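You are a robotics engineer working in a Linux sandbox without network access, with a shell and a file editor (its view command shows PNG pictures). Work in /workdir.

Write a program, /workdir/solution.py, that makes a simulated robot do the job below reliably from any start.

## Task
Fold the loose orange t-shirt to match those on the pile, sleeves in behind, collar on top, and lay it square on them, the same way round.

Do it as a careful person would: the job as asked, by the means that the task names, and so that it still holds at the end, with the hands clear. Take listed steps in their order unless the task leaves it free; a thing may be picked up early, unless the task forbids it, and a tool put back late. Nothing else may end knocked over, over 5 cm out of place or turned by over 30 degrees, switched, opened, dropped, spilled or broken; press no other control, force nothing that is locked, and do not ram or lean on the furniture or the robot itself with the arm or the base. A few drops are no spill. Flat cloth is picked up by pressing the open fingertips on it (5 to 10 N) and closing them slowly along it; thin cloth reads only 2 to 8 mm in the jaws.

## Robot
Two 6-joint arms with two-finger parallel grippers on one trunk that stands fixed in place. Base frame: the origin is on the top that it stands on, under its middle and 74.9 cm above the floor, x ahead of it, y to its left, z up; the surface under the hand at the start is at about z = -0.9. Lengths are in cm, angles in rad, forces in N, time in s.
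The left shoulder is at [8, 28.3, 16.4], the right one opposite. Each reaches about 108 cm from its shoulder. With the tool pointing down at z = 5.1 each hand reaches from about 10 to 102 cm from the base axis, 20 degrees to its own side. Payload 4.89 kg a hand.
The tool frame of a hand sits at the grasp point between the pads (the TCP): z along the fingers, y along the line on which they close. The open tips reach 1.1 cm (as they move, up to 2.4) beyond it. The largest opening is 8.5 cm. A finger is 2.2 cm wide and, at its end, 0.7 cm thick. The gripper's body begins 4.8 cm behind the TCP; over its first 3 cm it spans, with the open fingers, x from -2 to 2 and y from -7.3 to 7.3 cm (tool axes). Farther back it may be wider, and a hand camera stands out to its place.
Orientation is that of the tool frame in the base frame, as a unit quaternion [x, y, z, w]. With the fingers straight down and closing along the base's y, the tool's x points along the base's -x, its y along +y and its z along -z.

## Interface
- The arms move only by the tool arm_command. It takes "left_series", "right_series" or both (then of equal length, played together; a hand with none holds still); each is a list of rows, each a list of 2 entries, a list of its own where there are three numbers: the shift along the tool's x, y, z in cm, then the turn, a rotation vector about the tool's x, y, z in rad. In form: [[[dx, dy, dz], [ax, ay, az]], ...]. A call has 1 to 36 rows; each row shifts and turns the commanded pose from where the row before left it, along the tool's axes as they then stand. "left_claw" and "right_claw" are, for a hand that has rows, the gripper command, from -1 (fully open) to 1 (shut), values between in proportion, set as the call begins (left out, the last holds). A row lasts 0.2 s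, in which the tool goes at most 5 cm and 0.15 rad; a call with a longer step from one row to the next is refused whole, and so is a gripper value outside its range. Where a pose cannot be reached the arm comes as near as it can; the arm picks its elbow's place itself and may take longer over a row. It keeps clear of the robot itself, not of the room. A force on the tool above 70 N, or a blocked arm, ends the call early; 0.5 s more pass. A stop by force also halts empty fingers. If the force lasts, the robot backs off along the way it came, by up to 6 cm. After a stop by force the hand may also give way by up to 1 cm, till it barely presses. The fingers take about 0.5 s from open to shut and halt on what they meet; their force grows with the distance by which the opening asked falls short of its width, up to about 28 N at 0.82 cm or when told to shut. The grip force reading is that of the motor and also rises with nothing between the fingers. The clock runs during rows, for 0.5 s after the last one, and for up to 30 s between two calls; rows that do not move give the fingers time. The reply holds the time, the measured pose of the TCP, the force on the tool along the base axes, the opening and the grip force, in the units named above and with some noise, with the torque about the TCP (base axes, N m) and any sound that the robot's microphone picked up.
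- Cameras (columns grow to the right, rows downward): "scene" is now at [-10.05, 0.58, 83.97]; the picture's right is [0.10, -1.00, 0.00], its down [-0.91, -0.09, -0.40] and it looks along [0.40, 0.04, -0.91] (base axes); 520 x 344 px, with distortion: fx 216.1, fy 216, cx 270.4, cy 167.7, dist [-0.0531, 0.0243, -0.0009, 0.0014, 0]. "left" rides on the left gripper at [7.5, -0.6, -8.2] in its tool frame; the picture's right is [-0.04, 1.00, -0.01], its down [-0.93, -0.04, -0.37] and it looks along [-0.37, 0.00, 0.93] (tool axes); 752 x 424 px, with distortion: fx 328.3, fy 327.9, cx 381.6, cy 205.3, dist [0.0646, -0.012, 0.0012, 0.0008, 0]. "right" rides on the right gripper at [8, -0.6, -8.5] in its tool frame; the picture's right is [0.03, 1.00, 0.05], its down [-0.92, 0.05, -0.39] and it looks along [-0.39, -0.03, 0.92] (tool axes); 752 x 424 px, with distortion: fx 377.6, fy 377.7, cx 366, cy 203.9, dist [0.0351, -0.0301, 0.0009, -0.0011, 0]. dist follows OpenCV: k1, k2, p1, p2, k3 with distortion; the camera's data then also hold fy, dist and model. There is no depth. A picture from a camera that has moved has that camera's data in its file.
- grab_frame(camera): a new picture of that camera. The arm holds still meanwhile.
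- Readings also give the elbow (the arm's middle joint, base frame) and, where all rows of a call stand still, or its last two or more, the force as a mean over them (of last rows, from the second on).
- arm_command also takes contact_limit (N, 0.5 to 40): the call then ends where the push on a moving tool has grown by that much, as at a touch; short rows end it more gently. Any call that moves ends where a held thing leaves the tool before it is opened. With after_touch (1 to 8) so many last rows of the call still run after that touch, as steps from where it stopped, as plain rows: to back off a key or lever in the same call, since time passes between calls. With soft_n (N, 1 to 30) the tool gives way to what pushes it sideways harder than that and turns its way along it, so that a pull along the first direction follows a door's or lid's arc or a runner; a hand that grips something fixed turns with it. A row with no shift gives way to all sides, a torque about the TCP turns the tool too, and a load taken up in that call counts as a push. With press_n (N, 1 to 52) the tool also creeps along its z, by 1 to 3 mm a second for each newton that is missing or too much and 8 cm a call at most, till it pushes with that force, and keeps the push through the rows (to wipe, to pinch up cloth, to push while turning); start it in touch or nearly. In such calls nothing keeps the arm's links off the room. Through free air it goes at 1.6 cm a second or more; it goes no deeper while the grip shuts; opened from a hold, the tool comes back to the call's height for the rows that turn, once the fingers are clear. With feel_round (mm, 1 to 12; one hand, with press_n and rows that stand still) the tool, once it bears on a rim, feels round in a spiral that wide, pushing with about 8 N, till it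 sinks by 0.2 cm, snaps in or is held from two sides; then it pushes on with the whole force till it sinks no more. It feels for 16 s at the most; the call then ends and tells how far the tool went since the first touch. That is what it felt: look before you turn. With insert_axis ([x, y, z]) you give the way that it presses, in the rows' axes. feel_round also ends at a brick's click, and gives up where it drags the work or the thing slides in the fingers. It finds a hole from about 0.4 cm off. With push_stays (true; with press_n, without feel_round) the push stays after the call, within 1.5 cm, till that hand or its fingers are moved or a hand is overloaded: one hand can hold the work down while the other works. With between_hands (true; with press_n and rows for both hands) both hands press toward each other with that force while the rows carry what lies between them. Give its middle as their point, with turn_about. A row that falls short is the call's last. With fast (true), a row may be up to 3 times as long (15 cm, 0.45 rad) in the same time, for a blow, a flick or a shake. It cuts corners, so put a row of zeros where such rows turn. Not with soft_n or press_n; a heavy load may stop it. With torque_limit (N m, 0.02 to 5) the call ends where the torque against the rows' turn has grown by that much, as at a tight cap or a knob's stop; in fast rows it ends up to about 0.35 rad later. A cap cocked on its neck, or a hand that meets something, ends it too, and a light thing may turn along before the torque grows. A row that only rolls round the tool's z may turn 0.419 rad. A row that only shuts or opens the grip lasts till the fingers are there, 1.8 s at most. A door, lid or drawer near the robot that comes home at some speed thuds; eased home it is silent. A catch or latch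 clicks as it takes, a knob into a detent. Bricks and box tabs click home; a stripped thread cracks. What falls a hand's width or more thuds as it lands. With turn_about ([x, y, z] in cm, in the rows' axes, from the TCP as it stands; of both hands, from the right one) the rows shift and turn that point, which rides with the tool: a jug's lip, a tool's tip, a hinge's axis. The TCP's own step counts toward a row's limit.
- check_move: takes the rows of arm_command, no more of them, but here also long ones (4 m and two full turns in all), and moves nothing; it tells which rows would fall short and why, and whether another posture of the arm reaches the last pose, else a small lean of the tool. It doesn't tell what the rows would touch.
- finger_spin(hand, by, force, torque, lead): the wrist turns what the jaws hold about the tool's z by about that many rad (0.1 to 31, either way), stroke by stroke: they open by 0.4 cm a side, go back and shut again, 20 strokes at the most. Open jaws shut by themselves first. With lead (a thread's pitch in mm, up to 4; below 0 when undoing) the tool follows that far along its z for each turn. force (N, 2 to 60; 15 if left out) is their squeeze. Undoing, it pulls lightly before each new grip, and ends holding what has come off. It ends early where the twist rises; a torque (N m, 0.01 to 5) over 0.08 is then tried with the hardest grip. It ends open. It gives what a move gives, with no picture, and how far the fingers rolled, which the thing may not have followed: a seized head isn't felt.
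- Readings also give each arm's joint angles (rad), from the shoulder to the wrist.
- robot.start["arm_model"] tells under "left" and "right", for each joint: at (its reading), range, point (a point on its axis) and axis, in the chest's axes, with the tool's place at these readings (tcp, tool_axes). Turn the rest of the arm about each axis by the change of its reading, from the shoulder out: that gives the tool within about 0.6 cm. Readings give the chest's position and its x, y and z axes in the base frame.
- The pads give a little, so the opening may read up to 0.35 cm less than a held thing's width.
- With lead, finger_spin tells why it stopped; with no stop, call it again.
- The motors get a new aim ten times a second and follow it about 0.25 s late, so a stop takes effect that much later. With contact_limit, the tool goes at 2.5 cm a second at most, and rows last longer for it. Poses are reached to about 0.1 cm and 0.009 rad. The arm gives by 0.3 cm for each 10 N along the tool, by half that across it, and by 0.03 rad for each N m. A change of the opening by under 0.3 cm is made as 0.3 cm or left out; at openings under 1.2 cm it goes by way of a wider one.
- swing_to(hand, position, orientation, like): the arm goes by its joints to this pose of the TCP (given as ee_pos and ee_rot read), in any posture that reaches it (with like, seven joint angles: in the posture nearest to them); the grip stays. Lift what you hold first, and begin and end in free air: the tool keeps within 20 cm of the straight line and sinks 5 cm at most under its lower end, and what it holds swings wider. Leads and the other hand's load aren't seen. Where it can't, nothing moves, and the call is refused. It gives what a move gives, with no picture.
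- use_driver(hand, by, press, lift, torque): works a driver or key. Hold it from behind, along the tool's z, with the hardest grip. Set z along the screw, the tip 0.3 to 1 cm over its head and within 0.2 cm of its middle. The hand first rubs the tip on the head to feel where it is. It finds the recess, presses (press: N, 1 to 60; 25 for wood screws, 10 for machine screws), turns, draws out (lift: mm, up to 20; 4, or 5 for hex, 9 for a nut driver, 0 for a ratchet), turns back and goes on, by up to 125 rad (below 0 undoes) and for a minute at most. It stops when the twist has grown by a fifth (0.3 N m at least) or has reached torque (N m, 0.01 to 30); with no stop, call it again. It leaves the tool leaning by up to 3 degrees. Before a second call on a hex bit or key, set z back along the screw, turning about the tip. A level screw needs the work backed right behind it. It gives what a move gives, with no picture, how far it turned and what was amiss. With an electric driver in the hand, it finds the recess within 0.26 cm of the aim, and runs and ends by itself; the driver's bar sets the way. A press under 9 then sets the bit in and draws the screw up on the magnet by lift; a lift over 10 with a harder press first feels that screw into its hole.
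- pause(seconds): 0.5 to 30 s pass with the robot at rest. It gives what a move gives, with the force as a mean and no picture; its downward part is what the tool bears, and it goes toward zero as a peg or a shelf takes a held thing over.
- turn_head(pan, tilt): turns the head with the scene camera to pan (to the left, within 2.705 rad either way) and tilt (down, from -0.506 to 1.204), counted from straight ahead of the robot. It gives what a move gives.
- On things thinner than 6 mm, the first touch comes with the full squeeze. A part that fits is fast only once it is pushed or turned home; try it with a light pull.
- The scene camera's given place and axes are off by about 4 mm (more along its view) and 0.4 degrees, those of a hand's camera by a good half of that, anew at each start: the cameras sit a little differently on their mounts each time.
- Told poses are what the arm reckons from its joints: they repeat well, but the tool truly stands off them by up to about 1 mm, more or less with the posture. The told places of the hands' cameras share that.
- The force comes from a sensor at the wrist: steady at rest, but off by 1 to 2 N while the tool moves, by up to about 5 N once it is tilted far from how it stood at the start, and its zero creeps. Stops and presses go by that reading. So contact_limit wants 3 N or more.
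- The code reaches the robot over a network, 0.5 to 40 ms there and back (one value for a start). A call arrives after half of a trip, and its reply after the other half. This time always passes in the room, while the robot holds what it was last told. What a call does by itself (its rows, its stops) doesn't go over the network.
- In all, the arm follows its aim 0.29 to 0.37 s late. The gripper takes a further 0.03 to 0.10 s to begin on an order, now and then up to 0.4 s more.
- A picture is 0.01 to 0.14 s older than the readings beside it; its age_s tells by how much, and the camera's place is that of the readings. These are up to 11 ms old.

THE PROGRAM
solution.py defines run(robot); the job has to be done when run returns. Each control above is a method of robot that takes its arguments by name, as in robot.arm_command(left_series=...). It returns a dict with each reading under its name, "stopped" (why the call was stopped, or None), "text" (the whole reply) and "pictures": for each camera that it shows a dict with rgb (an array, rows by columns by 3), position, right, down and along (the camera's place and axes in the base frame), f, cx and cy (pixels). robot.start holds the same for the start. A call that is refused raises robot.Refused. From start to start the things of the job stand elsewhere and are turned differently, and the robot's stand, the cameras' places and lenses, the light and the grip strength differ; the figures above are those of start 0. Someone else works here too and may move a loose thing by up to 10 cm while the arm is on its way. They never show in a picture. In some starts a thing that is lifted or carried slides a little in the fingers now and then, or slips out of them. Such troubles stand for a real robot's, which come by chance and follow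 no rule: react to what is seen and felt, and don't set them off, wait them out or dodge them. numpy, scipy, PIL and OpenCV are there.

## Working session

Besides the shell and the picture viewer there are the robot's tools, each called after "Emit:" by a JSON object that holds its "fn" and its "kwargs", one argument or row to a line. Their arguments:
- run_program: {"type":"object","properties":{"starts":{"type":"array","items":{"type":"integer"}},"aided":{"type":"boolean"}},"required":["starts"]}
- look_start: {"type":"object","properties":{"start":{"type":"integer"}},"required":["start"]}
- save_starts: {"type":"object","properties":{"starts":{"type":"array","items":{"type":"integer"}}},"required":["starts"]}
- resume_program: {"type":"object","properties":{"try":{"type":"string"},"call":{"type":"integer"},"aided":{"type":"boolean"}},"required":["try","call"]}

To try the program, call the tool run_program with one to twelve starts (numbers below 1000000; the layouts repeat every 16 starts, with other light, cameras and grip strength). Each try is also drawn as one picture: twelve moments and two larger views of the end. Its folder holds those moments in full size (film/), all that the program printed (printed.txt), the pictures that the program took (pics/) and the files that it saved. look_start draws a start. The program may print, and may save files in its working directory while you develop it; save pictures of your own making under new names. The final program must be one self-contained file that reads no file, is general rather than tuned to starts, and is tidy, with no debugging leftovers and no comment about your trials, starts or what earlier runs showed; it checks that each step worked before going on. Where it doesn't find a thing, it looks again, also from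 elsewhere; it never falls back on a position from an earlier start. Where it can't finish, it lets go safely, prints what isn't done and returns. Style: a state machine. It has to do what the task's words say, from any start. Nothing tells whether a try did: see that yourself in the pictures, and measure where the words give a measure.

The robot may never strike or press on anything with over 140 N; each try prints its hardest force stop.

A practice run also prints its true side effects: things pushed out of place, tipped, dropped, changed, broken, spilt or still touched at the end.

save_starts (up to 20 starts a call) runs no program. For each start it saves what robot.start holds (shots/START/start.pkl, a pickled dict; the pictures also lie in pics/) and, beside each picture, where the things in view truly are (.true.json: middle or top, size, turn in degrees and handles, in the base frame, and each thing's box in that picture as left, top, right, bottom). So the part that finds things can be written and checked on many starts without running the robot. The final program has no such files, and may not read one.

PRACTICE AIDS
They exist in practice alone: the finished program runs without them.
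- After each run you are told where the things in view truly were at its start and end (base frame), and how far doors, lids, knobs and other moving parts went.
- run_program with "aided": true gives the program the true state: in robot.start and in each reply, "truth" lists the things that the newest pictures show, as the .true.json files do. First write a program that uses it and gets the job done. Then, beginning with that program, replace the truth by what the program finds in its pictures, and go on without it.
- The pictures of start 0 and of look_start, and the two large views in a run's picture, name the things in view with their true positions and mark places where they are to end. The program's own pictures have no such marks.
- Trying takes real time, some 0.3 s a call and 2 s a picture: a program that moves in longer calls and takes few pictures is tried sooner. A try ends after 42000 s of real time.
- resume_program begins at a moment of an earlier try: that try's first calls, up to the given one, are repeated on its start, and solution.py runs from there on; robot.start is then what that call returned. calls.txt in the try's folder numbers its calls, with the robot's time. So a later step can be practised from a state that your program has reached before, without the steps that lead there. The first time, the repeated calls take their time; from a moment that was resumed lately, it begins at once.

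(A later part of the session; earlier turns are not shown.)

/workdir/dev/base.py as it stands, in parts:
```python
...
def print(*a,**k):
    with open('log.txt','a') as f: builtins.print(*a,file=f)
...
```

View /tmp/f.png

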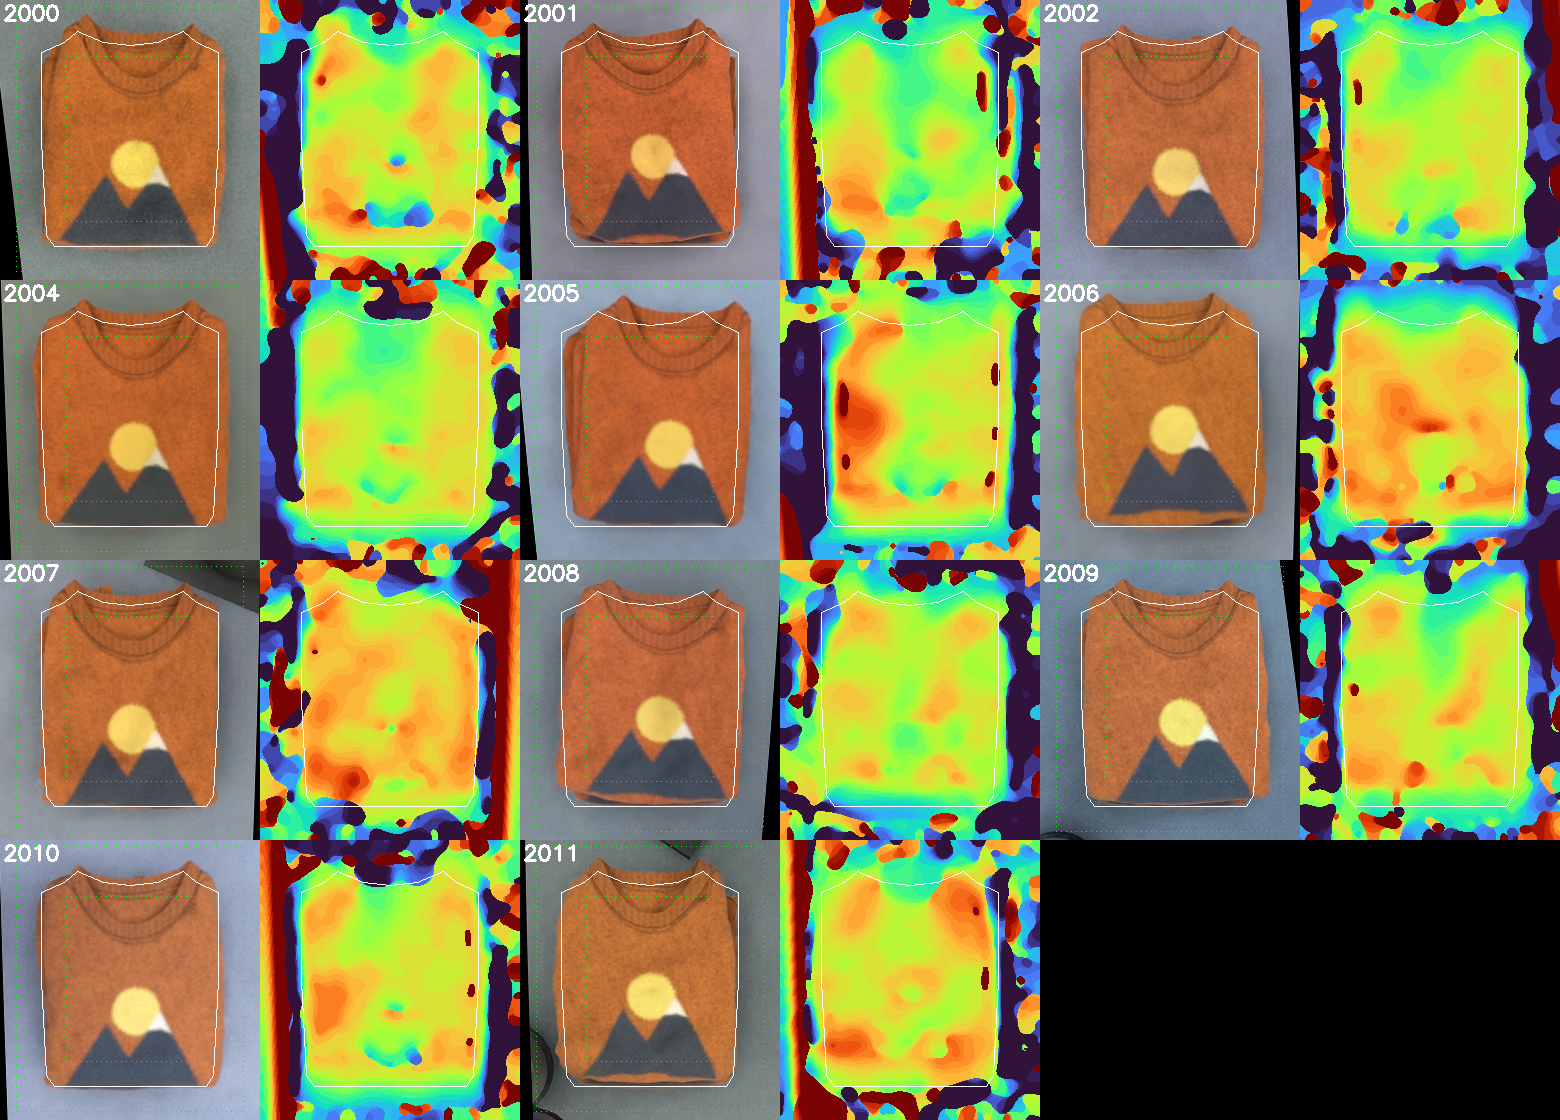

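Emit:
{"fn": "run_program", "kwargs": {
  "starts": [2012,2013,2014,2015,2016,2017,2018,2019,2020,2021,2022,2023]
}}

```text
start 2012: the program ran to its end; ended at 259 s after 140 calls; force stops 0; side effects: none; picture: runs/045_start2012/film.png
truly, at the start (base frame, cm): orange t-shirt middle [43.6, 26.9, 0.0], its own corners (two of the hem, then the upper outer ends) [[22.9, 46.6, -0.1], [18.3, 13.6, 0.0], [51.4, 0.3, 0.0], [58.5, 50.1, 0.0]], the middle of its top edge [63.6, 24.0, -0.1], 100% lying open; folded orange t-shirt middle [21.1, -12.8, 4.7]; folded orange t-shirt middle [21.2, -12.2, 2.7]; folded orange t-shirt middle [20.6, -12.8, 0.7]
truly, at the end (base frame, cm): orange t-shirt middle [21.0, -12.4, 6.1], its own corners (two of the hem, then the upper outer ends) [[31.5, -9.8, 5.9], [30.9, -14.1, 6.0], [24.0, -6.5, 6.7], [23.3, -16.3, 5.9]], the middle of its top edge [32.2, -12.6, 6.2], 26% lying open
The shirt is turned by 4 degrees and overhangs the pile by 1.1 cm.
The shirt lies folded on the pile.

start 2013: the program ran to its end; ended at 313 s after 143 calls; force stops 0; side effects: none; picture: runs/045_start2013/film.png
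truly, at the start (base frame, cm): orange t-shirt middle [35.2, 8.3, 0.1], its own corners (two of the hem, then the upper outer ends) [[20.3, 32.6, 0.0], [7.4, 1.9, 0.1], [36.1, -19.4, 0.1], [55.5, 27.2, 0.1]], the middle of its top edge [53.9, 0.5, 0.0], 100% lying open
truly, at the end (base frame, cm): orange t-shirt middle [-8.0, -23.3, 6.2], its own corners (two of the hem, then the upper outer ends) [[1.4, -17.3, 6.5], [2.3, -21.8, 6.7], [-7.0, -16.7, 6.6], [-5.8, -26.9, 5.8]], the middle of its top edge [2.8, -19.6, 6.8], 27% lying open
The shirt is turned by 4 degrees and overhangs the pile by 1.3 cm.
The shirt lies folded on the pile.

start 2014: the program ran to its end; ended at 274 s after 142 calls; force stops 0; side effects: none; picture: runs/045_start2014/film.png
truly, at the start (base frame, cm): orange t-shirt middle [28.4, 3.7, -0.5], its own corners (two of the hem, then the upper outer ends) [[52.8, -11.0, -0.6], [50.1, 22.2, -0.5], [14.9, 28.0, -0.5], [19.0, -22.3, -0.4]], the middle of its top edge [8.2, 2.1, -0.6], 100% lying open; folded orange t-shirt middle [37.3, 40.5, 4.2]; folded orange t-shirt middle [37.0, 40.0, 2.2]
truly, at the end (base frame, cm): orange t-shirt middle [39.0, 39.4, 5.4], its own corners (two of the hem, then the upper outer ends) [[26.7, 39.2, 6.4], [29.1, 44.3, 5.3], [35.5, 32.8, 5.5], [39.9, 45.1, 5.1]], the middle of its top edge [28.6, 41.5, 7.2], 25% lying open; folded orange t-shirt middle [37.4, 40.4, 3.6]; folded orange t-shirt middle [37.1, 39.9, 1.9]; folded orange t-shirt middle [37.8, 40.4, 0.2]
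The shirt is turned by 1 degrees and overhangs the pile by 0.4 cm.
The shirt lies folded on the pile.

start 2015: the program ran to its end; ended at 266 s after 155 calls; force stops 0; side effects: none; picture: runs/045_start2015/film.png
truly, at the start (base frame, cm): orange t-shirt middle [31.8, -20.3, 0.0], its own corners (two of the hem, then the upper outer ends) [[60.1, -23.0, 0.0], [43.3, 5.7, 0.0], [9.9, -4.1, -0.1], [34.5, -47.9, 0.1]], the middle of its top edge [14.2, -30.4, 0.0], 100% lying open
truly, at the end (base frame, cm): orange t-shirt middle [22.4, 24.1, 6.3], its own corners (two of the hem, then the upper outer ends) [[11.5, 17.3, 6.8], [10.5, 25.4, 6.1], [20.9, 16.9, 6.8], [20.2, 30.8, 6.4]], the middle of its top edge [11.5, 21.1, 6.3], 26% lying open
The shirt is turned by 2 degrees and overhangs the pile by 0.7 cm.
The shirt lies folded on the pile.

start 2016: the program ran to its end; ended at 275 s after 155 calls; force stops 0; side effects: none; picture: runs/045_start2016/film.png
truly, at the start (base frame, cm): orange t-shirt middle [33.4, 2.9, -0.7], its own corners (two of the hem, then the upper outer ends) [[5.4, -2.5, -0.8], [29.6, -25.3, -0.7], [59.4, -6.2, -0.8], [22.8, 28.5, -0.6]], the middle of its top edge [47.3, 17.7, -0.8], 100% lying open; folded orange t-shirt middle [60.5, -28.2, 4.0]; folded orange t-shirt middle [60.0, -27.8, 2.0]; folded orange t-shirt middle [60.3, -28.6, 0.0]
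truly, at the end (base frame, cm): orange t-shirt middle [59.7, -29.1, 5.0], its own corners (two of the hem, then the upper outer ends) [[61.1, -16.3, 5.5], [68.6, -20.0, 5.5], [54.5, -24.2, 5.4], [65.2, -32.4, 4.8]], the middle of its top edge [64.4, -19.5, 5.6], 27% lying open; folded orange t-shirt middle [60.4, -28.2, 3.2]; folded orange t-shirt middle [60.0, -27.8, 1.6]; folded orange t-shirt middle [60.3, -28.6, -0.1]
The shirt is turned by 0 degrees and overhangs the pile by 0.0 cm.
The shirt lies folded on the pile.

start 2017: the program ran to its end; ended at 292 s after 142 calls; force stops 0; side effects: none; picture: runs/045_start2017/film.png
truly, at the start (base frame, cm): orange t-shirt middle [48.2, 23.0, -0.3], its own corners (two of the hem, then the upper outer ends) [[25.5, 40.2, -0.3], [24.7, 6.9, -0.3], [59.1, -2.5, -0.2], [60.3, 47.9, -0.2]], the middle of its top edge [68.5, 22.5, -0.3], 100% lying open; folded orange t-shirt middle [25.8, -14.4, 4.4]; folded orange t-shirt middle [25.3, -14.0, 2.4]; folded orange t-shirt middle [25.6, -14.8, 0.5]
truly, at the end (base frame, cm): orange t-shirt middle [25.2, -14.3, 5.7], its own corners (two of the hem, then the upper outer ends) [[25.7, -3.2, 5.5], [31.5, -5.9, 5.4], [20.0, -8.9, 5.9], [31.0, -15.2, 5.6]], the middle of its top edge [29.7, -3.4, 5.4], 27% lying open
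The shirt is turned by 5 degrees and overhangs the pile by 1.5 cm.
The shirt lies folded on the pile.

start 2018: the program ran to its end; ended at 269 s after 141 calls; force stops 0; side effects: none; picture: runs/045_start2018/film.png
truly, at the start (base frame, cm): orange t-shirt middle [40.6, 1.3, -0.2], its own corners (two of the hem, then the upper outer ends) [[13.2, 9.2, -0.2], [24.4, -22.1, -0.2], [59.9, -18.6, -0.1], [42.9, 28.9, -0.2]], the middle of its top edge [59.7, 8.1, -0.2], 100% lying open; folded orange t-shirt middle [47.1, -46.5, 4.5]; folded orange t-shirt middle [47.6, -46.3, 2.5]; folded orange t-shirt middle [46.8, -46.2, 0.5]
truly, at the end (base frame, cm): orange t-shirt middle [47.0, -45.7, 6.4], its own corners (two of the hem, then the upper outer ends) [[56.5, -52.6, 5.5], [50.2, -56.4, 6.6], [51.4, -43.5, 6.2], [43.3, -51.0, 6.8]], the middle of its top edge [52.5, -55.8, 6.5], 27% lying open; folded orange t-shirt middle [47.1, -46.5, 4.3]; folded orange t-shirt middle [47.7, -46.3, 2.4]; folded orange t-shirt middle [46.8, -46.2, 0.5]
The shirt is turned by 2 degrees and overhangs the pile by 0.9 cm.
The shirt lies folded on the pile.

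start 2019: the program ran to its end; ended at 60 s after 37 calls; force stops 0; side effects: none; picture: runs/045_start2019/film.png
truly, at the start (base frame, cm): orange t-shirt middle [37.5, 17.6, -0.2], its own corners (two of the hem, then the upper outer ends) [[17.9, 38.2, -0.5], [11.8, 5.7, -0.5], [44.5, -8.3, 3.5], [53.3, 40.2, -0.2]], the middle of its top edge [57.2, 13.9, -0.5], 100% lying open; folded orange t-shirt middle [35.7, -14.9, 4.3]; folded orange t-shirt middle [35.6, -14.3, 2.3]; folded orange t-shirt middle [35.3, -15.0, 0.3]
truly, at the end (base frame, cm): orange t-shirt middle [39.2, 20.8, 0.0], its own corners (two of the hem, then the upper outer ends) [[20.6, 41.1, -0.5], [15.3, 8.4, -0.5], [44.5, -5.4, 3.0], [53.9, 43.3, -0.1]], the middle of its top edge [56.5, 17.7, -0.5], 94% lying open; folded orange t-shirt middle [36.2, -13.3, 4.2]; folded orange t-shirt middle [35.7, -14.2, 2.3]; folded orange t-shirt middle [35.3, -15.0, 0.3]
Not done: fold the shirt and lay it on the pile, for it is caught in the pile and drags that along.

start 2020: the program ran to its end; ended at 255 s after 142 calls; force stops 0; side effects: none; picture: runs/045_start2020/film.png
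truly, at the start (base frame, cm): orange t-shirt middle [27.1, 2.4, 0.0], its own corners (two of the hem, then the upper outer ends) [[3.1, -13.0, -0.1], [34.1, -25.3, 0.0], [54.8, 3.8, 0.0], [7.9, 22.3, 0.0]], the middle of its top edge [34.6, 21.3, -0.1], 100% lying open; folded orange t-shirt middle [55.9, -21.1, 4.7]; folded orange t-shirt middle [55.6, -20.6, 2.7]; folded orange t-shirt middle [55.5, -21.4, 0.7]
truly, at the end (base frame, cm): orange t-shirt middle [56.1, -21.2, 6.2], its own corners (two of the hem, then the upper outer ends) [[62.0, -11.2, 6.3], [66.2, -16.8, 6.2], [53.7, -16.8, 5.8], [61.9, -25.1, 6.6]], the middle of its top edge [65.9, -15.1, 6.0], 27% lying open; folded orange t-shirt middle [55.8, -21.2, 4.2]; folded orange t-shirt middle [55.6, -20.6, 2.5]; folded orange t-shirt middle [55.5, -21.4, 0.7]
The shirt is turned by 3 degrees and overhangs the pile by 1.5 cm.
The shirt lies folded on the pile.

start 2021: the program ran to its end; ended at 292 s after 143 calls; force stops 0; side effects: none; picture: runs/045_start2021/film.png
truly, at the start (base frame, cm): orange t-shirt middle [42.0, 7.7, -0.5], its own corners (two of the hem, then the upper outer ends) [[14.4, 14.8, -0.6], [26.4, -16.2, -0.5], [61.7, -11.7, -0.4], [43.5, 35.3, -0.5]], the middle of its top edge [60.9, 15.0, -0.6], 100% lying open; folded orange t-shirt middle [54.4, -43.0, 4.2]; folded orange t-shirt middle [54.3, -42.4, 2.2]; folded orange t-shirt middle [53.9, -43.2, 0.2]
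truly, at the end (base frame, cm): orange t-shirt middle [55.0, -42.4, 5.8], its own corners (two of the hem, then the upper outer ends) [[64.7, -36.2, 5.1], [66.2, -41.6, 5.3], [54.4, -38.1, 5.5], [59.0, -46.9, 6.0]], the middle of its top edge [65.9, -39.8, 5.4], 25% lying open; folded orange t-shirt middle [54.4, -43.0, 3.8]; folded orange t-shirt middle [54.3, -42.4, 2.0]; folded orange t-shirt middle [53.9, -43.2, 0.2]
The shirt is turned by 4 degrees and overhangs the pile by 2.1 cm.
The shirt lies folded on the pile.

start 2022: the program ran to its end; ended at 246 s after 140 calls; force stops 0; side effects: none; picture: runs/045_start2022/film.png
truly, at the start (base frame, cm): orange t-shirt middle [46.4, 24.9, 0.2], its own corners (two of the hem, then the upper outer ends) [[28.5, 47.2, 0.2], [19.6, 15.1, 0.2], [50.7, -2.4, 0.3], [64.1, 46.2, 0.2]], the middle of its top edge [65.9, 19.6, 0.2], 100% lying open; folded orange t-shirt middle [23.9, -14.6, 4.9]; folded orange t-shirt middle [24.4, -14.3, 2.9]; folded orange t-shirt middle [23.6, -14.3, 1.0]
truly, at the end (base frame, cm): orange t-shirt middle [24.4, -13.5, 6.0], its own corners (two of the hem, then the upper outer ends) [[35.3, -18.8, 6.3], [29.8, -24.4, 6.3], [30.2, -10.9, 6.2], [20.9, -16.5, 5.9]], the middle of its top edge [31.9, -21.6, 6.6], 27% lying open
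The shirt is turned by 1 degrees and overhangs the pile by 0.9 cm.
The shirt lies folded on the pile.

start 2023: the program ran to its end; ended at 275 s after 142 calls; force stops 0; side effects: none; picture: runs/045_start2023/film.png
truly, at the start (base frame, cm): orange t-shirt middle [27.7, -14.9, 0.1], its own corners (two of the hem, then the upper outer ends) [[55.8, -19.7, 0.0], [41.3, 10.2, 0.1], [6.4, 2.8, 0.2], [28.5, -42.5, 0.1]], the middle of its top edge [9.5, -23.7, 0.0], 100% lying open
truly, at the end (base frame, cm): orange t-shirt middle [31.9, 37.5, 6.0], its own corners (two of the hem, then the upper outer ends) [[23.7, 30.5, 5.9], [22.2, 34.6, 5.9], [32.3, 31.1, 6.3], [30.7, 40.5, 5.9]], the middle of its top edge [21.8, 32.9, 5.8], 25% lying open; folded orange t-shirt middle [31.3, 37.4, 4.2]; folded orange t-shirt middle [31.5, 36.8, 2.5]; folded orange t-shirt middle [31.7, 37.5, 0.7]
The shirt is turned by 4 degrees and overhangs the pile by 0.5 cm.
The shirt lies folded on the pile.
```

```bash
cd /workdir && python dev/judge.py 045
```

```text
2012 surface above pile: median 2.5, 5..95% 1.8..3.1
2013 surface above pile: median 2.2, 5..95% 1.6..3.1
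2014 surface above pile: median 2.5, 5..95% 1.9..3.1
2015 surface above pile: median 2.4, 5..95% 1.8..2.9
2016 surface above pile: median 1.9, 5..95% 1.5..2.5
2017 surface above pile: median 2.2, 5..95% 1.8..2.5
2018 surface above pile: median 2.7, 5..95% 2.0..3.5
2020 surface above pile: median 2.8, 5..95% 2.2..3.3
2021 surface above pile: median 2.5, 5..95% 1.9..3.0
2022 surface above pile: median 2.1, 5..95% 1.6..2.8
2023 surface above pile: median 2.1, 5..95% 1.5..2.7
```

View /tmp/f.png

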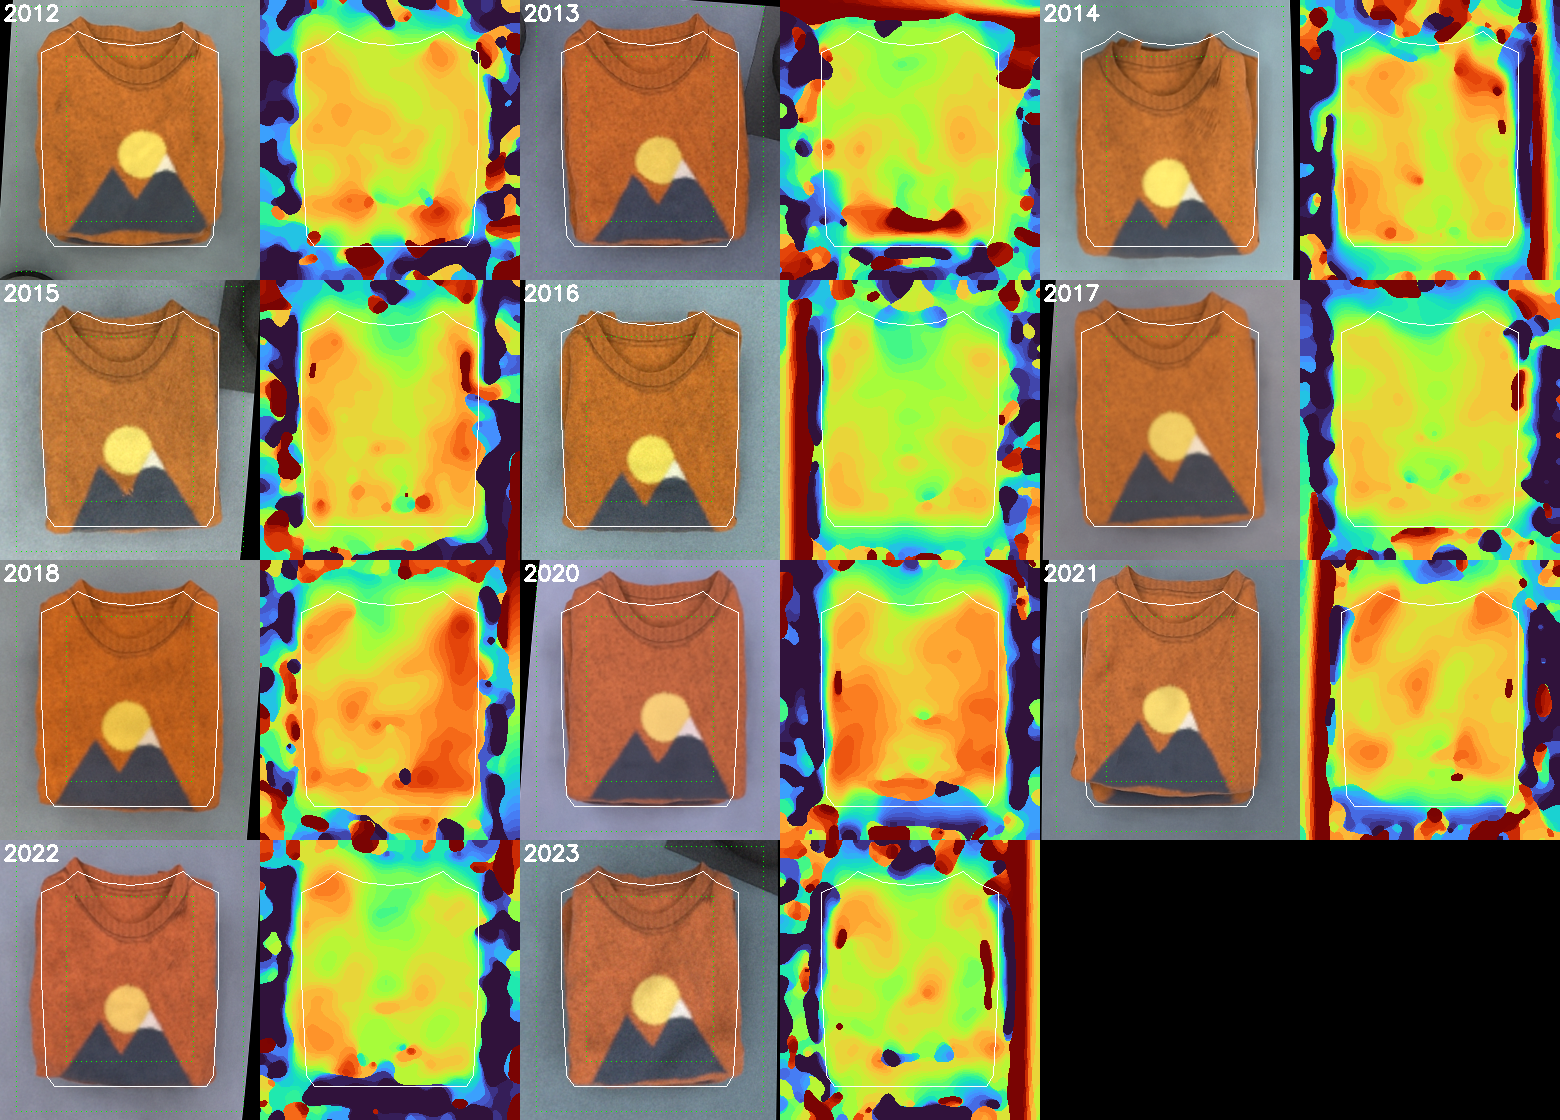

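```bash
cd /workdir && cat src/*.py | diff - solution.py && echo same && python -c "import ast;ast.parse(open('solution.py').read());print('parses')" && wc -l solution.py && grep -nE "open\(|pickle|imread|imwrite|np\.load|np\.save|truth|start ?[0-9]|trial" solution.py | head; ls -la solution.py /tmp/f.png
```

```text
same
parses
1180 solution.py
-rw-r--r-- 1 agent agent 1843126 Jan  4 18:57 /tmp/f.png
-rw-r--r-- 1 agent agent   59100 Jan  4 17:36 solution.py
```

View /tmp/f.png

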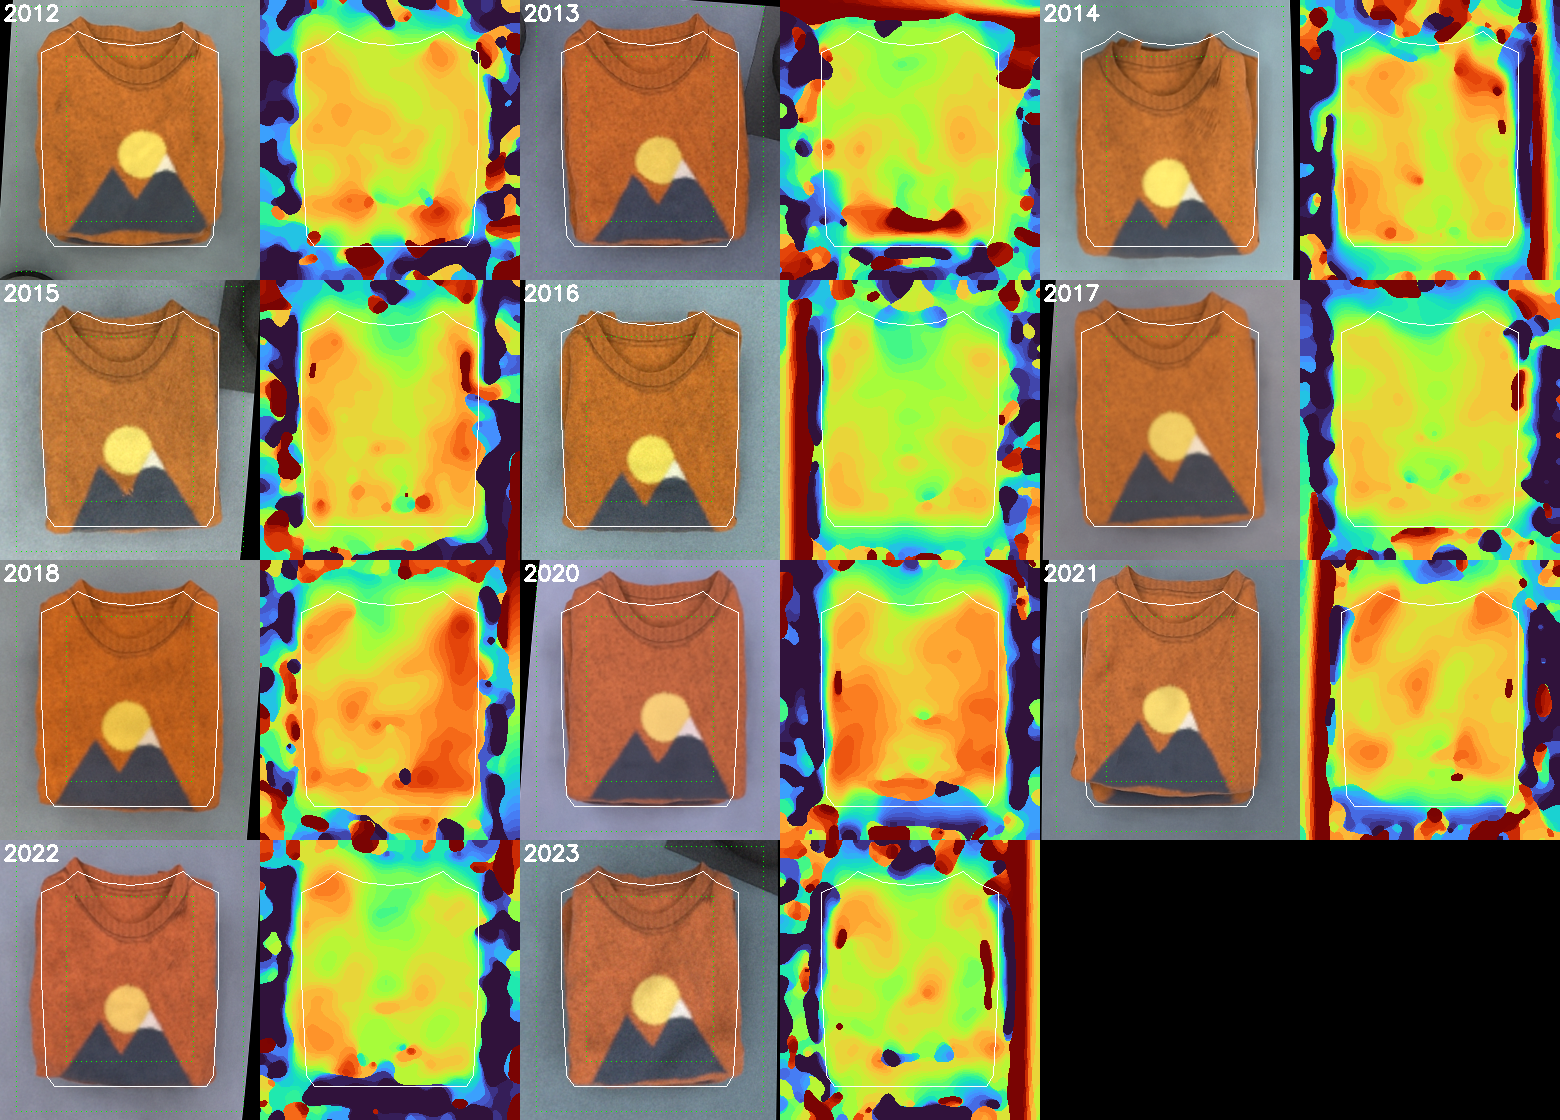

